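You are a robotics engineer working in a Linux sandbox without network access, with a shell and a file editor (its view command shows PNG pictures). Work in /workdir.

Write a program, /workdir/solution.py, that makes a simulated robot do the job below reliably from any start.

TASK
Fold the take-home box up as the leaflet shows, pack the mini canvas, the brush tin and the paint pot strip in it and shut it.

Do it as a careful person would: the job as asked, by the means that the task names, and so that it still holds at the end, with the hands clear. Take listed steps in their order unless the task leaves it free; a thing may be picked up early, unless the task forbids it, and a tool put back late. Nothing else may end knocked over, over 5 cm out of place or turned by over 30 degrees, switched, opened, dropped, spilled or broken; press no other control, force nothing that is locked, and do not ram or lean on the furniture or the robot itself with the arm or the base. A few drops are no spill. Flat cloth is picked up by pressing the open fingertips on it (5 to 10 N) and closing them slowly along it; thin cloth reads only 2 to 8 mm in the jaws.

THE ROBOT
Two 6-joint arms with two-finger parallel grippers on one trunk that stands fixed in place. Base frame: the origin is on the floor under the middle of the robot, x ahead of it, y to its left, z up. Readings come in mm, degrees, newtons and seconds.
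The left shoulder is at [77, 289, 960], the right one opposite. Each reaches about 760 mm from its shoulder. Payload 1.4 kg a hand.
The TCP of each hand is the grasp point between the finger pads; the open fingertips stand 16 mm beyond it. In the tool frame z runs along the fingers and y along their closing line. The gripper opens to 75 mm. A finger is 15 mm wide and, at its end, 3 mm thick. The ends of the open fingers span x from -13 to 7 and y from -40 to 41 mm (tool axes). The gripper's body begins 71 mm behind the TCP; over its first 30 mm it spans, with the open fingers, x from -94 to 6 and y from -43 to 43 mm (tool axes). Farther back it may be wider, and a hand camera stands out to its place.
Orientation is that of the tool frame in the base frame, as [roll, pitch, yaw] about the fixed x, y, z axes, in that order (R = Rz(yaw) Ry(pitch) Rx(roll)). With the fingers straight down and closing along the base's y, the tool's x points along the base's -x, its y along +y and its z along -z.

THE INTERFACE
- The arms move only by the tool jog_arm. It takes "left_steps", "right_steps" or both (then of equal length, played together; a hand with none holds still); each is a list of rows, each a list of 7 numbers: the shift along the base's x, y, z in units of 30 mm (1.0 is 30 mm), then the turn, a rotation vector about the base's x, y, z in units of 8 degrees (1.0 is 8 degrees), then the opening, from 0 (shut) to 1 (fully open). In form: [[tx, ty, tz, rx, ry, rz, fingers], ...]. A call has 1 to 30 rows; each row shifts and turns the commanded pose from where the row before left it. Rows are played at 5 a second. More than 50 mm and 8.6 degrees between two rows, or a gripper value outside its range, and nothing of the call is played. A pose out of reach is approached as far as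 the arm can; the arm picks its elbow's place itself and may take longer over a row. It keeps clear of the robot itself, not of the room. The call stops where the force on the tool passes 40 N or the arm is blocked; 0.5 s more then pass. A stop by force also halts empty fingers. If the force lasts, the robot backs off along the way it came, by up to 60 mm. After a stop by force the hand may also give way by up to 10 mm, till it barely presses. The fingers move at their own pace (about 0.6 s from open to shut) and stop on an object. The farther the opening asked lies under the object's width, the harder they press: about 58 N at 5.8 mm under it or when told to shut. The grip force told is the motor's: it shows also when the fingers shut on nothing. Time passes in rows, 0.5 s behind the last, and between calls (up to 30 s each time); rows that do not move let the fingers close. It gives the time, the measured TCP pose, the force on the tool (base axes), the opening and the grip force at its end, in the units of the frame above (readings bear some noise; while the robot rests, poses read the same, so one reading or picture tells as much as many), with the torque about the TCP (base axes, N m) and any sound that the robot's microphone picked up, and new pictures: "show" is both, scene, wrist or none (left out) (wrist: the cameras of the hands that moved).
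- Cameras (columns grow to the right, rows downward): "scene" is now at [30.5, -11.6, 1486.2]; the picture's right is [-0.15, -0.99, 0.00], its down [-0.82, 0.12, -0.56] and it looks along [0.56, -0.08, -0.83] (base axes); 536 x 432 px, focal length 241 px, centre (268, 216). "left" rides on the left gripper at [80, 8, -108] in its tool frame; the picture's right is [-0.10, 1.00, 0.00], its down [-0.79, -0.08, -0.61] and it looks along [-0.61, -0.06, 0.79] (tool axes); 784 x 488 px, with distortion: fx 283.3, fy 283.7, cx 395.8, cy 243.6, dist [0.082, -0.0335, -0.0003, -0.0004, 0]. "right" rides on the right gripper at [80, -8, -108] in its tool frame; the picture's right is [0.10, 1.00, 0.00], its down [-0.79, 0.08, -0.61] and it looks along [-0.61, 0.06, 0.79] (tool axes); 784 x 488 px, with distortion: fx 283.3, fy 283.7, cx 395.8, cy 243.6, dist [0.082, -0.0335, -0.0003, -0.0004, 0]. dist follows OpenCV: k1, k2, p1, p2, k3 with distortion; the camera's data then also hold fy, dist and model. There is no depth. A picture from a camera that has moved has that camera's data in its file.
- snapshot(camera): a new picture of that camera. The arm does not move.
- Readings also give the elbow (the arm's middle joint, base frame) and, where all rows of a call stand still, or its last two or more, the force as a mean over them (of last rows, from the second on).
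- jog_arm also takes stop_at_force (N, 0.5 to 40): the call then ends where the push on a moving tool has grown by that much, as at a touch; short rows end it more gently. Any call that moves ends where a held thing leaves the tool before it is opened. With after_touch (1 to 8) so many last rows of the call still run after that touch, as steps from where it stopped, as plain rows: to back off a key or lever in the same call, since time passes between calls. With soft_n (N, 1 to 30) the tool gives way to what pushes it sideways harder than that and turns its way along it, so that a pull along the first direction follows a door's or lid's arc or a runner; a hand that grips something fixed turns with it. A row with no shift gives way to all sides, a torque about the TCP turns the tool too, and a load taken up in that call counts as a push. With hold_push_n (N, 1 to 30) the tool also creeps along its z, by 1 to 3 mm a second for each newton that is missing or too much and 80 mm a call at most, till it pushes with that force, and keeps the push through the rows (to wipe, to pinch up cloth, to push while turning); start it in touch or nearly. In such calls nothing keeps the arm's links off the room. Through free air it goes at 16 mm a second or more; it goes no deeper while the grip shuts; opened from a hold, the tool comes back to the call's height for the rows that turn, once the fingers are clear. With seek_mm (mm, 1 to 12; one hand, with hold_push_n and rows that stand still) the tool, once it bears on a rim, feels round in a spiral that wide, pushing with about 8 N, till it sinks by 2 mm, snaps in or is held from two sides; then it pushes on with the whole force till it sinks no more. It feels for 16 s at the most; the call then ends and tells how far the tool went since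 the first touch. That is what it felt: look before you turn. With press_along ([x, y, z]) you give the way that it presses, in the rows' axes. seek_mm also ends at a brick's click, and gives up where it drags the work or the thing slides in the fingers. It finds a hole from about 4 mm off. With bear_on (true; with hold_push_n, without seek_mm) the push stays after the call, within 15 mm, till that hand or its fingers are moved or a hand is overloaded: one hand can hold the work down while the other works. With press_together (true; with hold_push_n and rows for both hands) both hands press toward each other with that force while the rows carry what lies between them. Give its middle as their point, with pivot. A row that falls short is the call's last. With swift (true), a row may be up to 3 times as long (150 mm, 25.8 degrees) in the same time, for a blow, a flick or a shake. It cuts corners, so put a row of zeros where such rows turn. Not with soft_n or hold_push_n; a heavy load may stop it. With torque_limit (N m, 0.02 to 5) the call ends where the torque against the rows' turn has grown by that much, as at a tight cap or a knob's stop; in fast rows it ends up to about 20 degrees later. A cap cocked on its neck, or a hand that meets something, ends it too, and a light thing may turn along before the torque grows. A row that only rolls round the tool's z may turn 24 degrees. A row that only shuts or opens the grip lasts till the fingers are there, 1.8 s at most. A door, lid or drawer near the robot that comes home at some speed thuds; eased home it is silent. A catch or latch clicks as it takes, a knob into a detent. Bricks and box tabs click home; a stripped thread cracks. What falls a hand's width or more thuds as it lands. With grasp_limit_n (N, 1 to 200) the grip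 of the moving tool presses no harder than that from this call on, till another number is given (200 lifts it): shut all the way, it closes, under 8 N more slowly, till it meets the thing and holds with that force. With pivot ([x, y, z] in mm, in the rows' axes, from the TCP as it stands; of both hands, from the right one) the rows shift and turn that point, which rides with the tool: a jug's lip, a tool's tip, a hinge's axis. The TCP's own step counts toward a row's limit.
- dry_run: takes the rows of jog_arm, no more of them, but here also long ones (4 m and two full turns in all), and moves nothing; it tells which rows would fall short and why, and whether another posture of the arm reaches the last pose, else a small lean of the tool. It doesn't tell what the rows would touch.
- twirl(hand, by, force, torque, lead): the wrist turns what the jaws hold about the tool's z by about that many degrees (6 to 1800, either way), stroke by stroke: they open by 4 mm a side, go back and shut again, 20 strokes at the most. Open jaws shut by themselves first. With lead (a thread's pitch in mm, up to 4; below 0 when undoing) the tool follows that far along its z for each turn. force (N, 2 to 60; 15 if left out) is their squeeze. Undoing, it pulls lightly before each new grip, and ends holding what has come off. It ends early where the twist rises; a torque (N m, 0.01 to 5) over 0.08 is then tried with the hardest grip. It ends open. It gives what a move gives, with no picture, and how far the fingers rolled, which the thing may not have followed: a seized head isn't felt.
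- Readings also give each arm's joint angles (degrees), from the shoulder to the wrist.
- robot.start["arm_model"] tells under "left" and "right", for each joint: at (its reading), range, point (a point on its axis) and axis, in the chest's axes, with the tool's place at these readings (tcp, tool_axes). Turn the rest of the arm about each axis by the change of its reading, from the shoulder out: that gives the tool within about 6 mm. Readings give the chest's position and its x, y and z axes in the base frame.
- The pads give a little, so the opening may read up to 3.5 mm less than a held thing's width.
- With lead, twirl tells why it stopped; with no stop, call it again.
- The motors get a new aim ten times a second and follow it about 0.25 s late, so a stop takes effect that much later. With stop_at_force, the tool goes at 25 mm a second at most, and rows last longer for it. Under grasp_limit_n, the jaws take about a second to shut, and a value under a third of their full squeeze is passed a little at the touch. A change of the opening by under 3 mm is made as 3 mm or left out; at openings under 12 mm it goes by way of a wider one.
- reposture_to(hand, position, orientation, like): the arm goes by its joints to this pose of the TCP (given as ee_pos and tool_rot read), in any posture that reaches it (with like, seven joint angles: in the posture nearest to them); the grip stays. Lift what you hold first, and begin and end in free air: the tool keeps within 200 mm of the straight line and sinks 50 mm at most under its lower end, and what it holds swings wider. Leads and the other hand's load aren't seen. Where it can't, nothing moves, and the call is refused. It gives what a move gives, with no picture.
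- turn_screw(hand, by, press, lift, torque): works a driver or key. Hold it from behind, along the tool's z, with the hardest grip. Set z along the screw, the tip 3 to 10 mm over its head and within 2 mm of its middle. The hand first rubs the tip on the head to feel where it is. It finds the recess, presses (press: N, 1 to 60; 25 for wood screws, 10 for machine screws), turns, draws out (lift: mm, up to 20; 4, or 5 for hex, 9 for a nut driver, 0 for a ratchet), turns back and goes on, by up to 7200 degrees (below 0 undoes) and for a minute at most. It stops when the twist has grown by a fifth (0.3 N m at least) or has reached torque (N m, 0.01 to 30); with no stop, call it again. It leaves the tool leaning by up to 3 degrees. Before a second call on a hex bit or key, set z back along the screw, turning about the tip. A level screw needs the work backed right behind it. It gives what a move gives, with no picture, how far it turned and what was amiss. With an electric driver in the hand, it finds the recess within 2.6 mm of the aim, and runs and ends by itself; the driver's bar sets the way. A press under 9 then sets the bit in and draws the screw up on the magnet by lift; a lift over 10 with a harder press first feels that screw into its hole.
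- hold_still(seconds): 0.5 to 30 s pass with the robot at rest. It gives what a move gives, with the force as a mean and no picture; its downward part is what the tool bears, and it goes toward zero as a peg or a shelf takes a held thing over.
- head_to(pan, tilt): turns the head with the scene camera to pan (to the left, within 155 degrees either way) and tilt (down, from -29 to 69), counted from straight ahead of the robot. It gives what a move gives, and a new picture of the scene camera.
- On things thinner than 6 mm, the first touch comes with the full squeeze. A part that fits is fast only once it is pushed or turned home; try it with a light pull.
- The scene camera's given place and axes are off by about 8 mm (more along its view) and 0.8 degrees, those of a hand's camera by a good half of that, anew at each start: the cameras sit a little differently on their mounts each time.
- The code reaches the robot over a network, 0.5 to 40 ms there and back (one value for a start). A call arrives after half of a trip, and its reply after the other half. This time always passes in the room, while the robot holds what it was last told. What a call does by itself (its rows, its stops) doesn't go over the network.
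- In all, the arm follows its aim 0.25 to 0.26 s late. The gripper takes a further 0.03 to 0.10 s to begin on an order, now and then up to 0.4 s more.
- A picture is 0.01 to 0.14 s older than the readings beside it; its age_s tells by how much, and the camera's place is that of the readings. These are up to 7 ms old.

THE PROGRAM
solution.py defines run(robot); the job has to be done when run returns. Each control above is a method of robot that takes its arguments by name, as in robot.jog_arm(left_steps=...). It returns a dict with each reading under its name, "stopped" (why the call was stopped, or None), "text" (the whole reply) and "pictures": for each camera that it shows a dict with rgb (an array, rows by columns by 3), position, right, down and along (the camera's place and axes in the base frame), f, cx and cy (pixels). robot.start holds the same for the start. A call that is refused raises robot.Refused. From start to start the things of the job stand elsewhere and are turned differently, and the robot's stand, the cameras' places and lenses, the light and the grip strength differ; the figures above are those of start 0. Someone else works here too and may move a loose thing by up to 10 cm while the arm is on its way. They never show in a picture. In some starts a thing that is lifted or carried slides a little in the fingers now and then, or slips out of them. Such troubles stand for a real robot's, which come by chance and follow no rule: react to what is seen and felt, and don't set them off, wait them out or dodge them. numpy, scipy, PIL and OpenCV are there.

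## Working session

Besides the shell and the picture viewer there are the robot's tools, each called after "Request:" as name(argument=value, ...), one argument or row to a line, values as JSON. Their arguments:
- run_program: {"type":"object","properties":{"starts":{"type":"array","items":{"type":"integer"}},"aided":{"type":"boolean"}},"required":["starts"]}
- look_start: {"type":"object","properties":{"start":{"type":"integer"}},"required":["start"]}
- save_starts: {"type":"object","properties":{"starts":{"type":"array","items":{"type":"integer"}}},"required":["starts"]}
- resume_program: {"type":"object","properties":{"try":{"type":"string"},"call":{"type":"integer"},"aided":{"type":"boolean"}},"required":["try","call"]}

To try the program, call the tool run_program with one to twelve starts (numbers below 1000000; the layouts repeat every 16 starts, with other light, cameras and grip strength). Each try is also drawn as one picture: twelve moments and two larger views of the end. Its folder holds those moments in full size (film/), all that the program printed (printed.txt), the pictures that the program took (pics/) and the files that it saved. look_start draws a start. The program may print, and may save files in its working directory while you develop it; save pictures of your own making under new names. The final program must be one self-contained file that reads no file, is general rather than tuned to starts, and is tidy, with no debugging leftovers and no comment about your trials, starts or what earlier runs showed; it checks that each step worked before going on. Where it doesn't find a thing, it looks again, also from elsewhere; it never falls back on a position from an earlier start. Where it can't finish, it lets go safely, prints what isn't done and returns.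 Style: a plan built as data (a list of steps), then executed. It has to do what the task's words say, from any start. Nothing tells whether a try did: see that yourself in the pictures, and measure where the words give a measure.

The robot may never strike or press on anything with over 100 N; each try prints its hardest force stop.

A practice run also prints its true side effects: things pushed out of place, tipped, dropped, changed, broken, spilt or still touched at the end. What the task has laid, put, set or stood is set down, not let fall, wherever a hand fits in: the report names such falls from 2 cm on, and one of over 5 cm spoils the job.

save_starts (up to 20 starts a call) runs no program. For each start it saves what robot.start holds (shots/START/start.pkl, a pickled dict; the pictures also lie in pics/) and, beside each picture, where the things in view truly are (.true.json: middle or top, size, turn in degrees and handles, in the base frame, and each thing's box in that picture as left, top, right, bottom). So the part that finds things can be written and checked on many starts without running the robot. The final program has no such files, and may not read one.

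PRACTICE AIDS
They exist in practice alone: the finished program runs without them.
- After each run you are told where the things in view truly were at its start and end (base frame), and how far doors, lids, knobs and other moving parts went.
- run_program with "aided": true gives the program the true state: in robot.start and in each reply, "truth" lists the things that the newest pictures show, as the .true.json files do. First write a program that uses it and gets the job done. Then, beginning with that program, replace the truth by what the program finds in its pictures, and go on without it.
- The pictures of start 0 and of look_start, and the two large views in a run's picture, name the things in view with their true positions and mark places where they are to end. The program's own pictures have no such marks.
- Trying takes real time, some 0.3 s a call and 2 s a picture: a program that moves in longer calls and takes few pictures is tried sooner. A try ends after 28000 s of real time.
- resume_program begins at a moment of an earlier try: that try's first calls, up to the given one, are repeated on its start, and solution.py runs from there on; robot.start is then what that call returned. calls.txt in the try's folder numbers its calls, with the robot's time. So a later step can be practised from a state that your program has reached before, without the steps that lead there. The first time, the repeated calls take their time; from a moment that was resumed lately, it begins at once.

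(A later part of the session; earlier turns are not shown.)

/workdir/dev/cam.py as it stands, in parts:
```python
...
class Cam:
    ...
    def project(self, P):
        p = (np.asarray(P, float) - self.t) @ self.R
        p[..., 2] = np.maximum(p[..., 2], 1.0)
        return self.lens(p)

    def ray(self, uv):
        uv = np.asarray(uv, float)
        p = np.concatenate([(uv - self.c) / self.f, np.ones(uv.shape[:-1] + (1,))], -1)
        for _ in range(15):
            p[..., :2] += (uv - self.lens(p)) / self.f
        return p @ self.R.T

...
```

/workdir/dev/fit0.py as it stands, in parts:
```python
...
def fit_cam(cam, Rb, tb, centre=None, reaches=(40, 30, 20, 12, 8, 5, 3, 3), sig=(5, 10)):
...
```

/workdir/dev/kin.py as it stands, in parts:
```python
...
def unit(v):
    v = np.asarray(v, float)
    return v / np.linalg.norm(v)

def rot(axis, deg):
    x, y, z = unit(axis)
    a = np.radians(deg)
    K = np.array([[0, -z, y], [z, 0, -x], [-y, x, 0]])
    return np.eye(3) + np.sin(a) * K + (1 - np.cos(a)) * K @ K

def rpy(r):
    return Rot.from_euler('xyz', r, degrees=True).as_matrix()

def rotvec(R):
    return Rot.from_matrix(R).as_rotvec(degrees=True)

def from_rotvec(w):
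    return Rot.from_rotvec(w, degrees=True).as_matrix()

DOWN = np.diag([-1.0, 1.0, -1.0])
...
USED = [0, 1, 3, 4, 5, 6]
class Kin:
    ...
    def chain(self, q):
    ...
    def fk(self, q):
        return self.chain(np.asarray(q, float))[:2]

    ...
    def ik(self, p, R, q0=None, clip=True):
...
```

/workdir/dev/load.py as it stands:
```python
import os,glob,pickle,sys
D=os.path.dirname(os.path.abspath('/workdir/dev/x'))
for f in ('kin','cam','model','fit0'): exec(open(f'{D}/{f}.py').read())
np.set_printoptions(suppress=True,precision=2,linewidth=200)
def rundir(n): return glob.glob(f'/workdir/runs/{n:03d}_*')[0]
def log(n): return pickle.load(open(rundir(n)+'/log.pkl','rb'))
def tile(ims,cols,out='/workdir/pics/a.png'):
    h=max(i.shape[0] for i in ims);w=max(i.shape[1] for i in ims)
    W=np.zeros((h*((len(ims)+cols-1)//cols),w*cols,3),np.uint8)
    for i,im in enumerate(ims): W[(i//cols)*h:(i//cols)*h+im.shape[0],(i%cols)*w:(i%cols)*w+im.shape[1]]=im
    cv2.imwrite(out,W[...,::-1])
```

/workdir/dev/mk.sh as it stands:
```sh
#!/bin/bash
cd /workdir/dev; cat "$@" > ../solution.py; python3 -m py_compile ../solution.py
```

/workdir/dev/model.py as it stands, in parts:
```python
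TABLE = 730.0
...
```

```bash
cd /workdir/dev; cat > t9.py <<'E'
exec(open('load.py').read())
L=log(5)
def tips(img,cam,p,R,gap):
    out=[]
    for s in ((1,-1) if gap>5 else (0,)):
        u=cam.project(p+R@[7,s*(gap/2+.7),16])
        x0,y0=int(u[0])-30,int(u[1])-35
        w=cv2.resize(img[y0:y0+80,x0:x0+60,0].astype(np.float32),None,fx=4,fy=4,interpolation=cv2.INTER_CUBIC)
        thr=(np.percentile(w,3)+np.percentile(w,70))/2
        n,lab=cv2.connectedComponents((w<thr).astype(np.uint8))
        k=np.bincount(lab[-1][lab[-1]>0]).argmax()
        ys,xs=np.nonzero(lab==k); top=ys.min()
        out.append([x0+(xs[(ys>=top+2)&(ys<top+6)].mean()+.5)/4-.5,y0+top/4-.5])
    return np.array(out)
for h in ('left','right'):
  for op in (1,0):
    D=[d for d in L if d['n']>19 and h in d['pictures'] and (d[h+'_finger_gap']>40)==op]
    d=D[0]; im=np.max([d['pictures'][h]['rgb'] for d in D],0)
    cam=Cam(d['pictures'][h]); p=np.array(d[h+'_ee_pos']); R=rpy(d[h+'_tool_rot'])
    u=tips(im,cam,p,R,d[h+'_finger_gap']); r=cam.ray(u)@R
    if op:
        A=np.c_[r[0],-r[1]]; k=np.linalg.lstsq(A,[0,76.4,0],rcond=None)[0]
        mid=(r[0]*k[0]+r[1]*k[1])/2; print(h,u.ravel(),'tipmid in tool',mid+R.T@(cam.t-p),'res',A@k, 'cam',np.array([7,0,16])-mid)
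    else: print(h,u,r[0]*np.linalg.norm(mid)/np.linalg.norm(r[0])+R.T@(cam.t-p))
# all starts
for h in ('left','right'):
    o=[]
    for s in range(16):
        d=pickle.load(open(f'../shots/{s}/start.pkl','rb'))
        cam=Cam(d['pictures'][h]); p=np.array(d[h+'_ee_pos']); R=rpy(d[h+'_tool_rot'])
        try: u=tips(cam.rgb,cam,p,R,75)
        except Exception: continue
        r=cam.ray(u)@R
        A=np.c_[r[0],-r[1]]; k=np.linalg.lstsq(A,[0,76.4,0],rcond=None)[0]
        mid=(r[0]*k[0]+r[1]*k[1])/2
        if np.linalg.norm(A@k-[0,76.4,0])<1.5: o.append(np.r_[mid+R.T@(cam.t-p),R.T@(cam.t-p),cam.f,cam.c])
    o=np.array(o); print(h,len(o),o.mean(0),o.std(0)); print(o[:,:3].T.round(1))
E
python3 t9.py
```

```text
left [483.83 198.75 323.82 214.  ] tipmid in tool [11.36  4.79 10.9 ] res [ 0.56 76.39  0.33] cam [  76.06    3.67 -102.21]
left [[402.34 206.5 ]] [11.71  2.97 10.93]
right [478.93 231.25 313.36 217.75] tipmid in tool [ 6.54  1.72 -0.56] res [-0.02 76.4  -0.01] cam [ 79.87  -8.13 -92.91]
right [[397.62 224.5 ]] [ 7.53  1.48 -0.4 ]
left 13 [   6.83    0.57   15.32   79.65    7.83 -106.6   283.3   283.7   395.8   243.6 ] [4.28 2.85 5.18 0.84 0.59 0.48 0.   0.   0.   0.  ]
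[[ 5.3 -0.7  7.4 -1.3 12.7 11.7  3.4 11.2  8.8  6.4  9.5  5.   9.5]
 [ 1.4  0.7 -2.3  2.1  5.4  1.  -3.9 -2.3  4.7 -3.  -1.   3.7  1. ]
 [ 9.4 18.7 13.6 22.6  8.5 17.7 22.1 13.9 24.2 14.8  8.6 14.2 10.7]]
right 12 [   7.3    -0.79   12.63   79.78   -7.9  -109.21  283.3   283.7   395.8   243.6 ] [2.5  2.95 5.28 1.13 1.04 0.21 0.   0.   0.   0.  ]
[[ 8.8  4.6  8.1 10.8  6.   5.3 11.2  9.   4.7  9.9  4.1  5.1]
 [ 1.9  3.8  0.9 -5.4  0.2 -4.2  0.4 -0.8 -3.6  3.4 -4.1 -2.1]
 [ 4.5 16.3 -0.4 16.4 13.9 15.3 14.7 12.3 12.4 10.8 19.  16.5]]
```

```bash
cd /workdir/dev; cat > arm.py <<'E'
HANDS = ('left', 'right')
TIP = np.array([2.0, 0.0, 16.0])
LINK_MASSES = (1.24, 0.85, 0.46, 0.35, 0.7)
ERROR_SIZE = np.r_[[2.5] * 6, [0.2, 0.15, 0.6], [1.0] * 3, [6.0] * 3, [0.08] * 6, [0.5] * 3]
ERROR_MEAN = np.r_[[0.0] * 6, [0.05, 0.0, 0.5], 0, 0, 0, 0, 0, 0, [0.2, 0.1, 0.05, 0.0, 0.1, 0.06], 0, 0, 0]

class Arm:
    def __init__(self, start, name):
        self.name = name
        self.kin = Kin(start, name)
        self.read(start)
        cam = Cam(start['pictures'][name])
        p, R = np.array(start[name + '_ee_pos']), rpy(start[name + '_tool_rot'])
        self.mount_R, self.mount_t = R.T @ cam.R, R.T @ (cam.t - p)
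        self.cmd = (p, R)
        self.goal = self.q.copy()
        self.side = np.zeros(6)
        self.up = np.array([0.4, 1.2, 1.0, 0.9, 0.8, 0.7])
        self.down = -np.array([0.4, 1.7, 1.0, 0.9, 0.8, 0.7])
        self.q_cmd = self.q.copy()
        self.opening = 75.0
        self.error = ERROR_MEAN.copy()
        self.fix = np.zeros(6)
        self.seen = []

    def read(self, reply):
        self.q = self.kin.ik(np.array(reply[self.name + '_ee_pos']), rpy(reply[self.name + '_tool_rot']), np.array(reply[self.name + '_joint angles'])[USED], clip=False)[0]
        self.gap = reply[self.name + '_finger_gap']
        self.force = np.array(reply[self.name + '_force'])

    def gravity(self, q):
        p, R, pts, axs = self.kin.chain(q)
        at = [(pts[1] + pts[2]) / 2, (pts[2] + pts[3]) / 2, (pts[3] + pts[4]) / 2, pts[5], p + R @ [-35, 0, -85]]
        moment = [sum(m * (c - pts[j]) for m, c in zip(LINK_MASSES[j - 1:], at[j - 1:])) for j in (1, 2, 3)]
        return np.array([0, *(np.cross(m, -0.00981 * Z) @ a for m, a in zip(moment, axs[1:4])), 0, 0])

    def joint_error(self, load, side, e):
        return e[:6] + np.r_[0, e[6:9], 0, 0] * load - e[15:21] * side

    def true(self, q=None, side=None, e=None, load=None, fixed=True):
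        q = self.q if q is None else q
        e = self.error if e is None else e
        p, R = self.kin.fk(q + self.joint_error(self.gravity(q) if load is None else load, self.side if side is None else side, e))
        Q, base = from_rotvec(e[9:12]), self.kin.point[0]
        p, R = Q @ (p - base) + base + e[12:15], Q @ R
        return (p + self.fix[3:], from_rotvec(self.fix[:3]) @ R) if fixed else (p, R)

    def solve(self, p, R, q0=None, side=None):
        q0 = self.goal if q0 is None else q0
        e = self.error
        Q, base = from_rotvec(e[9:12]), self.kin.point[0]
        off = self.joint_error(self.gravity(q0), 0 * q0 if side is None else side, e)
        q, miss = self.kin.ik(Q.T @ (p - self.fix[3:] - e[12:15] - base) + base, Q.T @ from_rotvec(-self.fix[:3]) @ R, q0 + off, clip=False)
        return q - self.joint_error(self.gravity(q - off), 0 * q0 if side is None else side, e), miss

    def margin(self, q):
        return np.min(np.minimum(q - self.kin.range[:, 0], self.kin.range[:, 1] - q) - [0, 0, 8, 0, 0, 0])

    def camera(self, pic):
        cam = Cam(pic)
        p, R = self.true()
        cam.R, cam.t = R @ from_rotvec(self.error[21:]) @ self.mount_R, p + R @ self.mount_t
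        cam.mask = hand_mask(cam, p, R, self.gap)
        return cam

    def learn(self, cam, cov):
        p, R = self.true()
        self.seen.append((self.q.copy(), self.side.copy(), self.gravity(self.q), cam.R.copy(), cam.t.copy(), cov))
        self.refit()

    def miss(self, obs, e):
        q, side, load, Rc, tc, cov = obs
        p, R = self.true(q, side, e, load, fixed=False)
        Q = Rc @ (R @ from_rotvec(e[21:]) @ self.mount_R).T
        return np.r_[rotvec(Q), tc - p - Q @ R @ self.mount_t]

    def refit(self):
        obs = self.seen[-14:]
        white = [np.linalg.inv(np.linalg.cholesky(2 * o[5] + np.diag([0.25] * 3 + [1.0] * 3) ** 2)) for o in obs]
        def res(e):
            return np.concatenate([w @ self.miss(o, e) for o, w in zip(obs, white)] + [(e - ERROR_MEAN) / ERROR_SIZE])
        e = self.error
        for _ in range(2):
            r = res(e)
            J = np.stack([(res(e + 0.01 * d) - r) / 0.01 for d in np.eye(len(e))], 1)
            w = np.r_[1 / np.sqrt(1 + (r[:-len(e)] / 2) ** 2), np.ones(len(e))]
            e = e - np.linalg.solve(J.T @ (J * w[:, None]), J.T @ (w * r))
        self.error = e

FINGER_PARTS = [
    [(7, 0, 16), (7, 1.6, 16), (-3, 0, 16), (-3, 1.6, 16), (7, 0, -4), (7, 5, -4), (-23, 0, -4), (-23, 5, -4)],
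    [(7, 0, -4), (7, 5, -4), (-23, 0, -4), (-23, 5, -4), (7, 0, -45), (7, 23, -45), (-64, 0, -45), (-64, 23, -45)],
    [(7, 0, -45), (7, 24, -45), (-64, 0, -45), (-64, 24, -45), (7, 0, -66), (7, 27, -66), (-80, 0, -66), (-80, 27, -66)],
    [(8, -40, -60), (8, 27, -60), (-80, -40, -60), (-80, 27, -60), (8, -40, -72), (8, 27, -72), (-80, -40, -72), (-80, 27, -72)],
]
BODY_PART = [(x, y, z) for x in (8, -94) for y in (-45, 45) for z in (-70, -150)]

def hand_parts(gap):
    parts = [(np.array(part, float) + [0, gap / 2, 0]) * [1, s, 1] for part in FINGER_PARTS for s in (1, -1)]
    return parts + [np.array(BODY_PART, float)]

def hand_mask(cam, p, R, gap, grow=4):
    mask = np.zeros(cam.rgb.shape[:2], np.uint8)
    for part in hand_parts(gap):
        uv = cam.project(part @ R.T + p)
        cv2.fillConvexPoly(mask, cv2.convexHull(np.clip(uv, -3000, 3000).astype(np.int32)), 1)
    return cv2.dilate(mask, np.ones((2 * grow + 1,) * 2, np.uint8))

def between(a, b, s):
    return a[0] + s * (b[0] - a[0]), from_rotvec(s * rotvec(b[1] @ a[1].T)) @ a[1]

class Rig:
    def __init__(self, robot):
        self.robot = robot
        self.reply = robot.start
        self.arm = {h: Arm(robot.start, h) for h in HANDS}

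    def take(self, reply):
        self.reply = reply
        for arm in self.arm.values():
            arm.read(reply)

    def joint_path(self, arm, way, speed):
        """way: list of (p, R[, opening]); gives joint goals and openings, one for each row."""
        pose, q, opening, out = arm.true(arm.goal, 0 * arm.goal), arm.goal, arm.opening, []
        for p, R, *rest in way:
            n = int(np.ceil(max(0.1, np.linalg.norm(p - pose[0]) / speed, np.linalg.norm(rotvec(R @ pose[1].T)) / min(6.0, 2 + speed / 5))))
            new = rest[0] if rest else opening
            for i in range(1, n + 1):
                q, miss = arm.solve(*between(pose, (p, R), i / n), q)
                if miss > 1 or arm.margin(q) < 0.5:
                    raise Trouble(f'the {arm.name} hand cannot reach {np.round(p)} {np.round(q)}')
                out.append((q, new))
            pose, opening = (p, R), new
        return out

    def play(self, paths, show=None, **options):
        n = max(len(path) for path in paths.values())
        rows = {h: [] for h in paths}
        for i in range(n):
            steps = {}
            for h, path in paths.items():
                arm = self.arm[h]
                q, arm.opening = path[min(i, len(path) - 1)]
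                arm.side = np.clip(arm.side + (q - arm.goal) / 0.05, -1, 1)
                arm.goal = q
                lead = np.where(arm.side > 0, arm.up, -arm.down) * arm.side + arm.error[15:21] * arm.side
                arm.q_cmd = np.clip(q + lead, arm.kin.range[:, 0] + 0.4, arm.kin.range[:, 1] - 0.4)
                p, R = arm.kin.fk(arm.q_cmd)
                steps[h] = np.r_[(p - arm.cmd[0]) / 30, rotvec(R @ arm.cmd[1].T) / 8]
                arm.cmd = (p, R)
            k = int(np.ceil(max(0.1, *(max(np.linalg.norm(s[:3]) / 1.6, np.linalg.norm(s[3:]) / 1.05) for s in steps.values()))))
            for h, s in steps.items():
                rows[h] += [[*map(float, s / k), float(np.clip(self.arm[h].opening / 75, 0, 1))]] * k
        n = len(rows[h])
        for i in range(0, n, 30):
            args = {h + '_steps': r[i:i + 30] for h, r in rows.items()}
            if show and i + 30 >= n:
                args['show'] = show
            self.take(self.robot.jog_arm(**args, **options))
            if self.reply['stopped'] or 'out of reach' in self.reply['text']:
                for h in paths:
                    self.resync(self.arm[h])
                return False
        return True

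    def resync(self, arm):
        arm.goal, arm.q_cmd, arm.side = arm.q.copy(), arm.q.copy(), np.zeros(6)
        arm.cmd = arm.kin.fk(arm.q)

    def move(self, ways, speed=30, settle=0, **options):
        ok = self.play({h: self.joint_path(self.arm[h], way, speed) for h, way in ways.items()}, **options)
        for _ in range(settle if ok else 0):
            if not self.settle(list(ways)):
                break
        return ok

    def go(self, h, p, R, *opening, **options):
        return self.move({h: [(np.array(p, float), R, *opening)]}, **options)

    def settle(self, hands, within=1.2):
        paths = {}
        for h in hands:
            arm = self.arm[h]
            lead = arm.q_cmd - arm.q
            arm.up = np.where(arm.side > 0.99, np.clip(lead, 0.1, 3.5), arm.up)
            arm.down = np.where(arm.side < -0.99, np.clip(lead, -3.5, -0.1), arm.down)
            want, have = arm.true(arm.goal, 0 * arm.goal), arm.true()
            if np.linalg.norm(want[0] - have[0]) > within:
                off = arm.goal - (arm.q - arm.error[15:21] * arm.side)
                arm.side = np.where(np.abs(off) > 0.12, np.sign(off), arm.side)
                paths[h] = [(arm.goal, arm.opening)] * 2
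        return bool(paths) and self.play(paths)

    def picture(self, name):
        pic = self.robot.snapshot(camera=name)['pictures'][name]
        return self.arm[name].camera(pic) if name in HANDS else Cam(pic)

class Trouble(Exception):
    pass

def find_tips(cam, p, R, gap):
    out = []
    for s in (1, -1):
        u = cam.project(p + R @ [7, s * (gap / 2 + 1), 16])
        x0, y0 = int(u[0]) - 30, int(u[1]) - 35
        w = cv2.resize(cam.rgb[y0:y0 + 80, x0:x0 + 60, 0].astype(np.float32), None, fx=4, fy=4, interpolation=cv2.INTER_CUBIC)
        _, label = cv2.connectedComponents((w < (np.percentile(w, 3) + np.percentile(w, 70)) / 2).astype(np.uint8))
        if not label[-1].any():
            return None
        ys, xs = np.nonzero(label == np.bincount(label[-1][label[-1] > 0]).argmax())
        top = ys.min()
        out.append([x0 + (xs[(ys >= top + 2) & (ys < top + 6)].mean() + 0.5) / 4 - 0.5, y0 + top / 4 - 0.5])
    r = cam.ray(np.array(out)) @ R
    A, span = np.c_[r[0], -r[1]], np.array([0, gap + 2.0, 0])
    k = np.linalg.lstsq(A, span, rcond=None)[0]
    return np.array([7, 0, 16]) - (r[0] * k[0] + r[1] * k[1]) / 2 if np.linalg.norm(A @ k - span) < 1.8 else None
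E
cat > devtools.py <<'E'
import pickle, os
np.set_printoptions(suppress=True, precision=1, linewidth=200)
class Spy:
    """dev only: logs every call."""
    def __init__(self, robot):
        self.robot, self.start, self.Refused = robot, robot.start, robot.Refused
        self.log, self.n, self.truth, self.rig = [], 0, {}, None
        self.see(robot.start)
    def see(self, r):
        for t in r.get('truth', []) or []:
            self.truth[t['name'].replace('take-home box ', '')] = dict(t, n=self.n)
    def __getattr__(self, name):
        f = getattr(self.robot, name)
        def call(**kw):
            r = f(**kw)
            self.n += 1
            self.see(r)
            extra = [l for l in r['text'].split('\n') if not l.startswith(('time_s', 'left_', 'right_', 'chest', 'head', 'left joints', 'right joints', 'truth', 'taken'))]
            if r['stopped'] or extra: print('   !', self.n, r['stopped'], extra)
            d = {k: v for k, v in r.items() if k != 'text'}
            d.update(n=self.n, call=name, kw=kw)
            if self.rig is not None:
                d['arms'] = {h: dict(goal=a.goal.copy(), side=a.side.copy(), q_cmd=a.q_cmd.copy(), error=a.error.copy(), fix=a.fix.copy(), mount_t=a.mount_t.copy(), q=a.q.copy(), gap=a.gap) for h, a in self.rig.arm.items()}
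            self.log.append(d)
            return r
        return call
    def save(self):
        pickle.dump(self.log, open('log.pkl', 'wb'))
    def angles(self):
        names = {'right side': 'sideN', 'left side': 'sideF', 'right front ear': 'fearN', 'left front ear': 'fearF', 'right back ear': 'bearN', 'left back ear': 'bearF', 'front wall': 'front', 'wall top': 'top', 'inner wall': 'inner', 'back wall': 'back', 'lid': 'lid', 'lid flap': 'flap', 'right lid wing': 'wingN', 'left lid wing': 'wingF'}
        return {v: self.truth[k]['now'] for k, v in names.items() if k in self.truth}
    def state(self):
        b = self.truth['take-home box']
        a = self.angles()
        return f"box {b['centre']} {b['yaw']} tilt {b['tilt']} " + ' '.join(f'{k}={v:.0f}' for k, v in a.items() if abs(v) > 0.6)
    def box(self):
        b = self.truth['take-home box']
        return rot(Z, b['yaw']), np.array([b['centre'][0], b['centre'][1], TABLE])
E
cat > e3.py <<'E'
def pit(a, az=0, roll=0):
    return rot(Z, az) @ rot(Y, -a) @ DOWN @ rot(Z, roll)

def tell(rig, h, tag=''):
    a = rig.arm[h]
    p, R = a.true(); pg, Rg = a.true(a.goal, 0 * a.goal)
    Rb, tb = rig.robot.box()
    print(f"{rig.robot.n:3d} {tag} {h[0]} tip={Rb.T @ (p + R @ TIP - tb)} e={Rb.T @ (p - pg)} F={Rb.T @ a.force} g={a.gap}")

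def register(rig, h, Rb, tb, first=False):
    arm = rig.arm[h]
    cam = rig.picture(h)
    p, R = arm.true()
    if first:
        m = find_tips(cam, p, R, arm.gap)
        if m is not None: arm.mount_t = m
        cam.t = p + R @ arm.mount_t; cam.mask = hand_mask(cam, p, R, arm.gap)
    R0, t0, best = cam.R, cam.t, None
    for w in ([[0, 0, 0]] + ([[0, 0, 4], [0, 0, -4], [3, 0, 0], [-3, 0, 0]] if first else [])):
        Q = from_rotvec(w); cam.R, cam.t = Q @ R0, p + Q @ (t0 - p)
        x, r, good, C, m, n = fit_cam(cam, Rb, tb, p, reaches=(40, 30, 20, 12, 8, 5, 3, 3) if first else (16, 10, 6, 3, 3))
        sc = (np.abs(r) < .8).sum()
        if best is None or sc > best[0]: best = (sc, cam.R, cam.t, C, x, good.sum())
    sc, cam.R, cam.t, C, x, n = best
    print('  reg', h, x, sc, n, arm.mount_t if first else '')
    arm.learn(cam, C)

def calibrate(rig, Rb, tb):
    B = lambda x, y, z: tb + Rb @ [x, y, z]
    for h in ('right', 'left'):
        s = 1 if h == 'left' else -1
        az = lambda p: np.degrees(np.arctan2(p[1] - 300 * s, p[0] - 60))
        views = [((20, 100, 100), 10, 0), ((60, 0, 80), 25, 70), ((20, 30, 80), 15, -70), ((80, 60, 90), -10, 0)] if h == 'right' else [((20, 0, 100), 20, 30), ((20, -60, 80), 25, 90), ((60, -60, 80), 15, -30), ((80, -30, 90), 0, 30)]
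        for i, (at, tilt, roll) in enumerate(views):
            p = B(*at)
            rig.go(h, p, pit(tilt, az(p), roll * (1 if h == 'right' else -1))); tell(rig, h)
            while rig.settle([h]) and rig.robot.n < 400:
                tell(rig, h, 'settled')
                if rig.settle([h]): tell(rig, h, 'settled')
                break
            register(rig, h, Rb, tb, i == 0)
        rig.go(h, [280, 300 * s, 900], pit(10))

def run(robot):
    spy = Spy(robot)
    rig = spy.rig = Rig(spy)
    try:
        Rb, tb = spy.box()
        rig.move({h: [(np.array([280., 300 * s, 900]), pit(10))] for h, s in (('left', 1), ('right', -1))})
        calibrate(rig, Rb, tb)
        pickle.dump(rig.arm, open('arms.pkl', 'wb')) if False else pickle.dump({h: {k: v for k, v in vars(a).items() if k != 'kin'} for h, a in rig.arm.items()}, open('arms.pkl', 'wb'))
    finally:
        spy.save()
E
./mk.sh kin.py cam.py model.py fit0.py arm.py devtools.py e3.py
```

```text
(no output)
```

Request:
run_program(
  starts=[3],
  aided=true,
)

```text
start 3: the program ran to its end; ended at 46 s after 31 calls; force stops 0; side effects: none; picture: runs/006_start3/film.png
truly, at the start (base frame, mm): take-home box middle [417.0, -124.0, 731.0], turned 177.0 degrees; mini canvas middle [399.0, 162.0, 738.0], turned -160.0 degrees; take-home box inside top [417.0, -126.0, 733.0], turned 177.0 degrees; brush tin middle [417.0, 246.0, 738.0], turned 3.0 degrees; paint pot strip middle [281.0, 88.0, 739.0], turned -134.0 degrees; take-home box inner wall middle [427.0, 54.0, 731.0], turned to -0.0 degrees (shut 90.0, open 0.0); take-home box right side middle [304.0, -118.0, 731.0], turned to 0.0 degrees (shut 90.0, open 0.0); take-home box wall top middle [425.0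, 24.0, 731.0], turned to -0.0 degrees (shut 90.0, open 0.0); take-home box right front ear middle [311.0, 0.0, 731.0], turned to -0.0 degrees (shut 90.0, open 0.0); take-home box front wall middle [423.0, -6.0, 731.0], turned to -0.0 degrees (shut 90.0, open 0.0); take-home box right back ear middle [298.0, -235.0, 731.0], turned to 0.0 degrees (shut 90.0, open 0.0); take-home box back wall middle [411.0, -242.0, 731.0], turned to -0.0 degrees (shut 90.0, open 0.0); take-home box left front ear middle [536.0, -12.0, 731.0], turned to -0.0 degrees (shut 90.0, open 0.0); take-home box left side middle [530.0, -130.0, 731.0], turned to 0.0 degrees (shut 90.0, open 0.0); box leaflet middle [657.0, 44.0, 863.0], turned -90.0 degrees; take-home box right lid wing middle [302.0, -353.0, 731.0], turned to 0.0 degrees (shut 90.0, open 0.0)
truly, at the end (base frame, mm): take-home box middle [417.0, -124.0, 731.0], turned 177.0 degrees; mini canvas middle [399.0, 162.0, 738.0], turned -160.0 degrees; take-home box inside top [417.0, -126.0, 733.0], turned 177.0 degrees; brush tin middle [417.0, 246.0, 738.0], turned 3.0 degrees; paint pot strip middle [281.0, 88.0, 739.0], turned -134.0 degrees; take-home box right lid wing middle [302.0, -353.0, 731.0], turned to 0.0 degrees (shut 90.0, open 0.0); take-home box right back ear middle [298.0, -235.0, 731.0], turned to 0.0 degrees (shut 90.0, open 0.0); take-home box lid middle [405.0, -355.0, 731.0], turned to 0.0 degrees (shut 90.0, open 0.0); take-home box back wall middle [411.0, -242.0, 731.0], turned to -0.0 degrees (shut 90.0, open 0.0); take-home box right side middle [304.0, -118.0, 731.0], turned to 0.0 degrees (shut 90.0, open 0.0); take-home box lid flap middle [399.0, -463.0, 731.0], turned to 0.0 degrees (shut 90.0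, open 0.0); take-home box left lid wing middle [507.0, -364.0, 731.0], turned to 0.0 degrees (shut 90.0, open 0.0); take-home box left back ear middle [524.0, -247.0, 731.0], turned to 0.0 degrees (shut 90.0, open 0.0); take-home box inner wall middle [427.0, 54.0, 731.0], turned to -0.0 degrees (shut 90.0, open 0.0); take-home box right front ear middle [311.0, 0.0, 731.0], turned to -0.0 degrees (shut 90.0, open 0.0); take-home box left side middle [530.0, -130.0, 731.0], turned to 0.0 degrees (shut 90.0, open 0.0)
truly, parts that move: take-home box inner wall turns from 90 (shut) to 0 (open) degrees: -0 at the start, -0 to -0 on the way, -0 at the end; take-home box right side turns from 90 (shut) to 0 (open) degrees: 0 at the start, 0 to 0 on the way, 0 at the end; take-home box wall top turns from 90 (shut) to 0 (open) degrees: -0 at the start, -0 to -0 on the way, -0 at the end; take-home box right front ear turns from 90 (shut) to 0 (open) degrees: -0 at the start, -0 to -0 on the way, -0 at the end; take-home box front wall turns from 90 (shut) to 0 (open) degrees: -0 at the start, -0 to -0 on the way, -0 at the end; take-home box right back ear turns from 90 (shut) to 0 (open) degrees: 0 at the start, 0 to 0 on the way, 0 at the end; take-home box back wall turns from 90 (shut) to 0 (open) degrees: -0 at the start, -0 to -0 on the way, -0 at the end; take-home box left front ear turns from 90 (shut) to 0 (open) degrees: -0 at the start, -0 to -0 on the way, -0 at the end
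  2  r tip=[ 19.4 100.1  82.6] e=[ 0.1  0.5 -1.3] F=[2.7 0.4 0. ] g=75.0
  3 settled r tip=[17.7 99.  84.4] e=[-1.5 -0.8  0.5] F=[2.5 1.8 1. ] g=75.0
  4 settled r tip=[ 24.3 101.3  81.5] e=[ 4.8  1.4 -2.4] F=[0.3 0.9 1.5] g=75.0
  reg right [-1.1 -2.2 -0.3 -2.6  4.4  3.8] 130 176 [ 80.2  -8.1 -93.6]
  6  r tip=[60.4 -2.1 64.1] e=[ 4.2  2.8 -1. ] F=[-2.6  0.2 -0.6] g=75.0
  7 settled r tip=[55.1 -5.6 64.6] e=[-0.8 -0.6 -0.7] F=[-0.3  0.3  1.4] g=75.0
  reg right [-0.1 -0.1  0.6  2.4 -5.1  0.2] 131 163 
  9  r tip=[17.1 29.5 63.8] e=[ 0.9 -0.6 -0.5] F=[-1.9 -1.  -2.5] g=75.0
 10 settled r tip=[15.3 29.7 64.8] e=[-0.6 -0.4  0.4] F=[-2.9 -1.5 -1.3] g=75.0
  reg right [-0.1 -0.4  0.   3.6 -1.5  2.6] 130 135 
 12  r tip=[80.7 62.9 75.5] e=[-3.4  0.7  0.9] F=[2.3 0.4 0.5] g=75.0
 13 settled r tip=[84.3 61.7 74. ] e=[-0.  -0.4 -0.6] F=[-2.4 -1.5  0.1] g=75.0
  reg right [ 0.   0.7 -0.1  2.1  2.1 -1.6] 115 141 
 16  l tip=[15.8  6.  87.4] e=[-2.2  2.2  2.9] F=[ 2.5 -2.7 -0.6] g=75.0
 17 settled l tip=[21.1  0.6 85.1] e=[ 2.7 -2.8  0.8] F=[ 4.6 -4.8  0.2] g=75.0
 18 settled l tip=[20.8  0.4 77.7] e=[ 2.4 -2.9 -6.6] F=[-0.9  0.5  0.9] g=75.0
  reg left [ 3.7 -1.8 -2.8  5.4  6.8 -0.8] 172 195 [  76.5    3.6 -103.1]
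 20  l tip=[ 21.1 -58.1  59.7] e=[ 4.3 -4.  -5.6] F=[-2.4  3.2 -1.3] g=75.0
 21 settled l tip=[ 12.  -50.3  69.9] e=[-4.3  3.4  4.2] F=[-0.1  0.2 -1.5] g=75.0
 22 settled l tip=[ 15.9 -54.3  66.4] e=[-0.5 -0.5  0.9] F=[-2.2  2.6 -1.3] g=75.0
  reg left [ 0.6  1.   0.4  2.  -3.   0.7] 109 141 
 24  l tip=[ 59.7 -58.8  63.4] e=[ 1.9  0.1 -0.7] F=[-2.1  3.8 -1.2] g=75.0
 25 settled l tip=[ 57.2 -59.8  64.7] e=[-0.4 -0.9  0.6] F=[-2.2  3.  -1.1] g=75.0
  reg left [ 0.2  0.1 -0.  -1.6  0.4 -1.1] 98 98 
 27  l tip=[ 78.6 -29.5  70.8] e=[-3.   1.2 -3.2] F=[ 5.  -4.6 -0.8] g=75.0
 28 settled l tip=[ 85.2 -31.8  74.8] e=[ 3.2 -1.   0.8] F=[ 4.1 -3.5 -0.1] g=75.0
 29 settled l tip=[ 83.2 -32.5  67.5] e=[ 1.2 -1.7 -6.5] F=[-1.3  0.5  0.2] g=75.0
  reg left [ 0.1 -0.   0.2  0.2 -0.4  0.7] 141 209
```

```bash
cd /workdir/dev; cat > t10.py <<'E'
exec(open('load.py').read())
L=log(int(sys.argv[1]))
st=pickle.load(open('../shots/3/start.pkl','rb'))
for d in L:
    if d['call']=='jog_arm':
        for h in ('right','left'):
            if h+'_steps' in d['kw']:
                a=d['arms'][h]; q=Kin(st,h).ik(np.array(d[h+'_ee_pos']),rpy(d[h+'_tool_rot']),a['goal'],clip=False)[0]
                print(d['n'],h[0],len(d['kw'][h+'_steps']),'side',a['side'].round().astype(int),'lead',a['q_cmd']-q,'err',q-a['goal'],'moved',(q-a['q']).round(1))
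E
python3 t10.py 6
```

```text
1 r 7 side [-1 -1  1 -1 -1 -1] lead [-0.4  -0.96  0.75 -1.99 -1.3  -1.95] err [-0.2  -0.84  0.3   1.09  0.4   1.19] moved [-31.8 -25.5  45.7 -29.8   1.1 -29.6]
1 l 7 side [-1 -1  1 -1 -1 -1] lead [-0.51 -0.84  0.6  -0.96 -1.04 -0.96] err [-0.09 -0.96  0.45  0.06  0.14  0.2 ] moved [-21.5 -30.9  42.4 -21.9  -0.5 -20.8]
2 r 6 side [ 1  1 -1 -1 -1 -1] lead [ 0.62  1.19 -1.34 -0.44 -0.51 -0.83] err [-0.02  0.11  0.29 -0.46 -0.39  0.07] moved [ 13.3  32.6 -19.1 -14.3  -0.8  -1.1]
3 r 2 side [ 1  1 -1  1  1 -1] lead [ 0.51  1.11 -1.09  0.95  0.77 -0.51] err [ 0.31  0.18 -0.3  -0.05  0.13 -0.38] moved [ 0.3  0.1 -0.6  0.4  0.5 -0.5]
4 r 2 side [1 1 1 1 1 1] lead [0.36 0.99 0.52 0.57 0.43 0.52] err [0.35 0.22 0.53 0.39 0.44 0.24] moved [0.  0.  0.8 0.4 0.3 0.6]
6 r 10 side [ 1 -1  1 -1  1  1] lead [ 0.68 -1.56  1.   -1.65  1.02  1.86] err [ 0.03 -0.24  0.05  1.21 -0.15 -1.1 ] moved [  7.8  -7.4  21.9 -27.9  -5.3  63.4]
7 r 2 side [ 1  1  1 -1  1  1] lead [ 0.62  1.02  0.71 -0.99  0.86  0.9 ] err [ 0.25  0.18  0.33 -0.66  0.26  1.02] moved [ 0.2  0.4  0.3 -1.9  0.4  2.1]
9 r 23 side [ 1 -1  1 -1  1 -1] lead [ 0.59 -1.78  1.04 -1.31  1.   -1.74] err [ 0.23  0.12 -0.28  0.34 -0.04  1.17] moved [   8.4    8.2  -16.5   18.3    5.2 -125. ]
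10 r 2 side [ 1 -1  1 -1  1 -1] lead [ 0.46 -1.55  0.66 -0.8   0.8  -0.83] err [ 0.33 -0.33  0.43 -0.51  0.31 -0.98] moved [ 0.1 -0.4  0.7 -0.8  0.4 -2.1]
12 r 14 side [-1  1 -1  1 -1  1] lead [-0.3   0.89 -0.51  0.81 -0.86  1.8 ] err [-0.29  0.19 -0.63  0.13  0.25 -0.84] moved [ -7.5  11.8 -19.3  33.3  -1.8  63.5]
13 r 2 side [-1 -1  1 -1 -1  1] lead [-0.21 -1.72  0.76 -0.8  -0.81  0.84] err [-0.29  0.1  -0.04  0.01 -0.15  1.01] moved [ 0.  -0.1  0.6 -0.1 -0.4  1.9]
15 r 6 side [-1 -1  1  1 -1 -1] lead [-0.11 -0.77  0.95  0.92 -0.88 -0.81] err [-0.3  -1.01 -0.15 -0.13 -0.01 -0.07] moved [-24.1 -43.4  28.9  -6.9   0.5  -1.3]
16 l 15 side [ 1  1 -1  1 -1  0] lead [ 0.44  2.02 -2.15  2.52 -0.66 -0.28] err [ 0.16 -0.72  1.1  -1.62 -0.24 -0.08] moved [ 49.3  66.7 -77.2  -0.7  -1.   27.5]
17 l 2 side [ 1  1 -1  1  1  0] lead [ 0.47  1.97 -1.71  1.12  0.91 -0.24] err [ 0.17  0.15 -0.5   1.41 -0.01 -0.11] moved [ 0.   0.9 -1.6  3.   0.2 -0. ]
18 l 2 side [ 1  1  1 -1  1  0] lead [ 0.45  1.71  0.16 -0.72  0.78 -0.26] err [ 0.22  0.36  0.89 -0.18  0.23 -0.09] moved [ 0.   0.2  1.4 -1.6  0.2  0. ]
20 l 13 side [-1 -1  1 -1 -1  1] lead [-0.44 -2.01  0.73 -1.58 -0.89  1.92] err [-0.16  0.21  0.32  0.68  0.14 -1.16] moved [ -8.6 -20.   46.7 -32.8  -4.4  59.4]
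21 l 2 side [-1 -1 -1 -1 -1  1] lead [-0.36 -1.93 -1.32 -0.99 -0.67  0.83] err [-0.28 -0.18 -0.43 -0.59 -0.32  1.14] moved [-0.1 -0.4 -0.8 -1.3 -0.5  2.3]
22 l 2 side [-1 -1  1  1  1 -1] lead [-0.29 -1.76  0.6   1.26  0.88 -0.47] err [-0.27 -0.27  0.18 -0.14  0.12 -0.29] moved [ 0.  -0.1  0.6  0.4  0.4 -1.4]
24 l 21 side [ 1 -1  1  1  1 -1] lead [ 0.44 -2.09  0.93  0.75  1.11 -1.8 ] err [ 0.23  0.06 -0.14  0.36 -0.11  1.03] moved [  12.6    6.4  -17.6   21.5    3.1 -110.8]
25 l 2 side [ 1 -1  1 -1  1 -1] lead [ 0.37 -2.06  0.98 -1.3   0.92 -0.52] err [ 0.27 -0.14 -0.01  0.32  0.29 -1.34] moved [ 0.  -0.2  0.1 -0.   0.4 -2.4]
27 l 11 side [-1  1 -1  1 -1  1] lead [-0.45  1.98 -1.91  2.12 -1.21  1.77] err [-0.11  0.11  0.53 -1.36  0.44 -0.88] moved [ -1.4  21.3 -41.2  34.1  -0.7  55.1]
28 l 2 side [-1  1 -1  1 -1  1] lead [-0.49  1.91 -1.73  1.22 -0.94  0.83] err [-0.16  0.19 -0.23  0.91 -0.37  1.01] moved [-0.   0.1 -0.8  2.3 -0.8  1.9]
29 l 2 side [-1  1  1 -1  1 -1] lead [-0.46  1.39  0.4  -0.9   0.91 -0.71] err [-0.23  0.64  0.63 -0.4   0.11  0.13] moved [-0.1  0.4  0.9 -1.3  0.5 -0.9]
31 l 14 side [-1 -1  1  1 -1 -1] lead [-0.49 -0.79  0.83  1.02 -1.23 -1.7 ] err [-0.2  -1.39  0.2   0.2   0.2   1.11] moved [-53.  -76.7  91.1 -25.7   0.1 -27.6]
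```

```bash
cd /workdir/dev; python3 - <<'E'
s=open('arm.py').read()
s=s.replace("""        self.up = np.array([0.4, 1.2, 1.0, 0.9, 0.8, 0.7])
        self.down = -np.array([0.4, 1.7, 1.0, 0.9, 0.8, 0.7])
""","""        self.up = np.array([0.42, 0.9, 0.75, 0.9, 0.8, 0.7])
        self.down = -np.array([0.42, 1.1, 1.2, 0.9, 0.8, 0.7])
""")
s=s.replace("""    def joint_error(self""","""    def drag(self, q):
        return np.array([1, 0.4 + 0.125 * abs(self.gravity(q)[1]), 1, 1, 1, 1])

    def joint_error(self""")
s=s.replace("lead = np.where(arm.side > 0, arm.up, -arm.down) * arm.side + arm","lead = np.where(arm.side > 0, arm.up, -arm.down) * arm.side * arm.drag(q) + arm")
s=s.replace("""            lead = arm.q_cmd - arm.q
            arm.up = np.where(arm.side > 0.99, np.clip(lead, 0.1, 3.5), arm.up)
            arm.down = np.where(arm.side < -0.99, np.clip(lead, -3.5, -0.1), arm.down)
""","""            lead = (arm.q_cmd - arm.q) / arm.drag(arm.q)
            arm.up += 0.7 * np.where(arm.side > 0.99, np.clip(lead, 0.2, 2.2) - arm.up, 0)
            arm.down += 0.7 * np.where(arm.side < -0.99, np.clip(lead, -2.2, -0.2) - arm.down, 0)
""")
s=s.replace("paths[h] = [(arm.goal, arm.opening)] * 2","paths[h] = [(arm.goal, arm.opening)] * 4")
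s=s.replace("""        ok = self.play({h: self.joint_path(self.arm[h], way, speed) for h, way in ways.items()}, **options)
""","""        paths = {h: self.joint_path(self.arm[h], way, speed) for h, way in ways.items()}
        n = max(len(path) for path in paths.values()) + (4 if settle else 0)
        ok = self.play({h: path + path[-1:] * (n - len(path)) for h, path in paths.items()}, **options)
""")
s=s.replace("""class Trouble(Exception):""","""def tool(along, camera_side):
    z = unit(along)
    x = unit(np.array(camera_side, float) - z * (z @ camera_side))
    return np.c_[x, np.cross(z, x), z]

class Trouble(Exception):""")
open('arm.py','w').write(s)
s=open('devtools.py').read()
s=s.replace("""    def save(self):
""","""    def ckpt(self, name, **extra):
        import copy
        st = dict(n=self.n, truth=self.truth, extra=extra, arms={h: {k: (vars(v) if k == 'kin' else v) for k, v in vars(a).items()} for h, a in self.rig.arm.items()})
        pickle.dump(st, open(f'ck_{name}.pkl', 'wb'))
        print('CKPT', name, self.n)
    def save(self):
""")
s+='''
def begin(robot):
    spy = Spy(robot)
    if 'RESUME' in globals():
        import base64, zlib
        st = pickle.loads(zlib.decompress(base64.b64decode(RESUME)))
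        rig = Rig.__new__(Rig); rig.robot, rig.reply, rig.arm = spy, robot.start, {}
        for h, v in st['arms'].items():
            a = Arm.__new__(Arm); vars(a).update(v)
            k = Kin.__new__(Kin); vars(k).update(v['kin']); a.kin = k
            rig.arm[h] = a
        spy.n = st['n']; spy.truth = {**st['truth'], **spy.truth}; spy.extra = st['extra']
    else:
        rig = Rig(spy)
    spy.rig = rig
    return spy, rig
'''
open('devtools.py','w').write(s)
s=open('e3.py').read()
a=s.index("            rig.go(h, p, pit(tilt"); b=s.index("            register(rig, h, Rb")
s=s[:a]+"            rig.go(h, p, pit(tilt, az(p), roll * (1 if h == 'right' else -1)), settle=1); tell(rig, h)\n"+s[b:s.index('def run(robot)')]
s=s.replace("    print('  reg', h, x, sc, n, arm.mount_t if first else '')\n","    if sc < 60: print('  reg', h, x, sc, n, arm.mount_t if first else '')\n").replace("settle=1); tell(rig, h)","settle=1)")
s+='''
class Hands:
    def __init__(self, rig, Rb, tb):
        self.rig, self.Rb, self.tb = rig, Rb, tb
    def P(self, tip, R, *g):
        R = self.Rb @ R
        return (self.tb + self.Rb @ np.array(tip, float) - R @ TIP, R, *g)
    def go(self, h, way, tag=None, **kw):
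        self.rig.move({h: [self.P(*w) for w in way]}, **kw)
        if tag is not None:
            tell(self.rig, h, tag)
            if 'show' in kw: print('      ', self.rig.robot.state())
    def look(self, cam='scene'):
        self.rig.picture(cam); print('      ', self.rig.robot.state())

def lean(deg, toward):
    """fingers down, tilted so that they point `toward` (box axes)"""
    a = np.radians(deg)
    return np.sin(a) * unit([*toward, 0]) - np.cos(a) * Z
'''
open('xp.py','w').write(s)
E
cat > res.sh <<'E'
#!/bin/bash
# res.sh RUN NAME : writes resume.py
cd /workdir/dev; python3 - "$@" <<'P'
import sys,glob,base64,zlib,pickle
d=glob.glob(f'/workdir/runs/{int(sys.argv[1]):03d}_*')[0]
b=open(f'{d}/ck_{sys.argv[2]}.pkl','rb').read()
open('resume.py','w').write('RESUME = "%s"\n'%base64.b64encode(zlib.compress(b)).decode())
print(d.split('/')[-1],'call',pickle.loads(b)['n'])
P
E
chmod +x res.sh
cat > e4.py <<'E'
def run(robot):
    spy, rig = begin(robot)
    try:
        Rb, tb = spy.box()
        rig.move({h: [(np.array([280., 300 * s, 900]), pit(10))] for h, s in (('left', 1), ('right', -1))})
        calibrate(rig, Rb, tb)
        spy.ckpt('cal')
        H = Hands(rig, Rb, tb)
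        RL = tool(lean(35, (-0.3, 1)), [1, -0.3, 0])
        RL = tool(lean(35, (-0.3, 1)), [0.3, -1, 0])
        H.go('left', [((0, -50, 60), RL, 75), ((0, -50, 15), RL)], 'above', settle=1)
        for z in (5, 0, -8, -16):
            H.go('left', [((0, -50, z), RL)], 'press', speed=8)
        H.look('left')
        RR = tool(lean(20, (-1, 0)), [0, 1, 0])
        H.go('right', [((152, 20, 60), RR, 0), ((152, 20, 12), RR)], 'above', settle=1)
        H.go('right', [((152, 20, -4), RR)], 'table', speed=8, show='wrist')
        spy.ckpt('ready')
        H.go('right', [((130, 20, -4), RR)], 'edge', speed=8, show='wrist')
        arc = lambda a, r: (86.4 + r * np.cos(np.radians(a)), 20, 1.4 + r * np.sin(np.radians(a)))
        H.go('right', [(arc(a, 43), RR) for a in (5, 15)], 'arc15', speed=6, show='wrist')
        H.go('right', [(arc(a, 43), RR) for a in (25, 35, 45)], 'arc45', speed=6, show='wrist')
        H.go('right', [(arc(a, 43), RR) for a in (60, 75, 88)], 'arc90', speed=6, show='both')
        H.go('right', [((150, 20, 70), RR)], 'off', speed=10, show='both')
    finally:
        spy.save()
E
./mk.sh kin.py cam.py model.py fit0.py arm.py devtools.py xp.py e4.py
```

```text
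(no output)
```

Request:
run_program(
  starts=[3],
  aided=true,
)

```text
start 3: the program ran to its end; ended at 70 s after 38 calls; force stops 0; side effects: kit box is still touched; picture: runs/007_start3/film.png
truly, at the start (base frame, mm): take-home box middle [417.0, -124.0, 731.0], turned 177.0 degrees; mini canvas middle [399.0, 162.0, 738.0], turned -160.0 degrees; take-home box inside top [417.0, -126.0, 733.0], turned 177.0 degrees; brush tin middle [417.0, 246.0, 738.0], turned 3.0 degrees; paint pot strip middle [281.0, 88.0, 739.0], turned -134.0 degrees; take-home box inner wall middle [427.0, 54.0, 731.0], turned to -0.0 degrees (shut 90.0, open 0.0); take-home box right side middle [304.0, -118.0, 731.0], turned to 0.0 degrees (shut 90.0, open 0.0); take-home box wall top middle [425.0, 24.0, 731.0], turned to -0.0 degrees (shut 90.0, open 0.0); take-home box right front ear middle [311.0, 0.0, 731.0], turned to -0.0 degrees (shut 90.0, open 0.0); take-home box front wall middle [423.0, -6.0, 731.0], turned to -0.0 degrees (shut 90.0, open 0.0); take-home box right back ear middle [298.0, -235.0, 731.0], turned to 0.0 degrees (shut 90.0, open 0.0); take-home box back wall middle [411.0, -242.0, 731.0], turned to -0.0 degrees (shut 90.0, open 0.0); take-home box left front ear middle [536.0, -12.0, 731.0], turned to -0.0 degrees (shut 90.0, open 0.0); take-home box left side middle [530.0, -130.0, 731.0], turned to 0.0 degrees (shut 90.0, open 0.0); box leaflet middle [657.0, 44.0, 863.0], turned -90.0 degrees; take-home box right lid wing middle [302.0, -353.0, 731.0], turned to 0.0 degrees (shut 90.0, open 0.0)
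truly, at the end (base frame, mm): take-home box middle [419.0, -130.0, 731.0], turned 177.0 degrees; mini canvas middle [399.0, 162.0, 738.0], turned -160.0 degrees; take-home box inside top [419.0, -131.0, 733.0], turned 177.0 degrees; brush tin middle [417.0, 246.0, 738.0], turned 3.0 degrees; paint pot strip middle [281.0, 88.0, 739.0], turned -134.0 degrees; take-home box front wall middle [426.0, -11.0, 732.0], turned to 0.0 degrees (shut 90.0, open 0.0); take-home box wall top middle [428.0, 18.0, 732.0], turned to -0.0 degrees (shut 90.0, open 0.0); take-home box right side middle [306.0, -123.0, 732.0], turned to 0.0 degrees (shut 90.0, open 0.0); take-home box inner wall middle [429.0, 48.0, 732.0], turned to -0.0 degrees (shut 90.0, open 0.0); take-home box left side middle [532.0, -136.0, 732.0], turned to 0.0 degrees (shut 90.0, open 0.0); take-home box left front ear middle [539.0, -18.0, 732.0], turned to 0.0 degrees (shut 90.0, open 0.0); take-home box right front ear middle [313.0, -6.0, 732.0], turned to 0.0 degrees (shut 90.0, open 0.0); take-home box right back ear middle [300.0, -241.0, 732.0], turned to 0.0 degrees (shut 90.0, open 0.0); take-home box back wall middle [413.0, -248.0, 731.0], turned to 0.0 degrees (shut 90.0, open 0.0); take-home box left back ear middle [526.0, -253.0, 732.0], turned to 0.0 degrees (shut 90.0, open 0.0); take-home box right lid wing middle [304.0, -358.0, 732.0], turned to 0.0 degrees (shut 90.0, open 0.0)
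truly, parts that move: take-home box inner wall turns from 90 (shut) to 0 (open) degrees: -0 at the start, -0 to -0 on the way, -0 at the end; take-home box right side turns from 90 (shut) to 0 (open) degrees: 0 at the start, 0 to 0 on the way, 0 at the end; take-home box wall top turns from 90 (shut) to 0 (open) degrees: -0 at the start, -0 to -0 on the way, -0 at the end; take-home box right front ear turns from 90 (shut) to 0 (open) degrees: -0 at the start, -0 to -0 on the way, 0 at the end; take-home box front wall turns from 90 (shut) to 0 (open) degrees: -0 at the start, -0 to -0 on the way, 0 at the end; take-home box right back ear turns from 90 (shut) to 0 (open) degrees: 0 at the start, 0 to 0 on the way, 0 at the end; take-home box back wall turns from 90 (shut) to 0 (open) degrees: -0 at the start, -0 to -0 on the way, 0 at the end; take-home box left front ear turns from 90 (shut) to 0 (open) degrees: -0 at the start, -0 to -0 on the way, 0 at the end
CKPT cal 23
 25 above l tip=[ -0.1 -50.6  15. ] e=[-0.  -0.6 -0. ] F=[ 1.6 -2.6  0.9] g=75.0
 26 press l tip=[ -0.3 -50.    7.2] e=[-0.3  0.   2.2] F=[0.1 0.2 1.5] g=75.0
 27 press l tip=[ -1.2 -49.    6.6] e=[-1.2  0.9  6.5] F=[ 1.4 -3.1  2.9] g=75.0
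 28 press l tip=[ -1.3 -48.5   6.1] e=[-1.3  1.4 14. ] F=[ 3.6 -2.5  6.8] g=75.0
 29 press l tip=[ -0.8 -49.2   5.3] e=[-2.9  4.4 21.1] F=[ 4.4 -6.2 11.5] g=75.0
       box [419.0, -128.0, 732.0] 177.0 tilt 0 
 32 above r tip=[154.6  14.7  11.8] e=[ 0.3 -0.4 -0.2] F=[1.1 2.4 1.6] g=0.0
 33 table r tip=[155.9  17.1  -3.7] e=[1.6 1.9 0.3] F=[-0.3  0.7  0.8] g=0.0
       box [419.0, -129.0, 731.0] 177.0 tilt 0 
CKPT ready 33
 34 edge r tip=[131.9  14.8  -3.1] e=[-0.3 -0.2  0.9] F=[1.6 1.4 1.3] g=0.0
       box [419.0, -129.0, 731.0] 177.0 tilt 0 
 35 arc15 r tip=[129.5  15.2  11.7] e=[-0.7  0.  -0.8] F=[ 0.4 -0.2 -1.8] g=0.0
       box [419.0, -129.0, 731.0] 177.0 tilt 0 
 36 arc45 r tip=[118.3  15.5  32.2] e=[-0.8  0.3  0.3] F=[ 1.   0.1 -1.7] g=0.0
       box [419.0, -129.0, 731.0] 177.0 tilt 0 
   ! 37 None ['right hand out of reach, approached as far as the arm can: row 6 (row 6: the arm would meet the other arm; short by 5.0 mm and 0.0 degrees)']
 37 arc90 r tip=[94.7 16.4 43.6] e=[0. 0. 0.] F=[1.9 0.4 0.1] g=0.0
       box [419.0, -129.0, 731.0] 177.0 tilt 0 
 38 off r tip=[149.7  10.1  68.8] e=[-2.9 -3.9 -1.1] F=[-1.5 -2.  -1.2] g=0.0
       box [419.0, -130.0, 731.0] 177.0 tilt 0
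```

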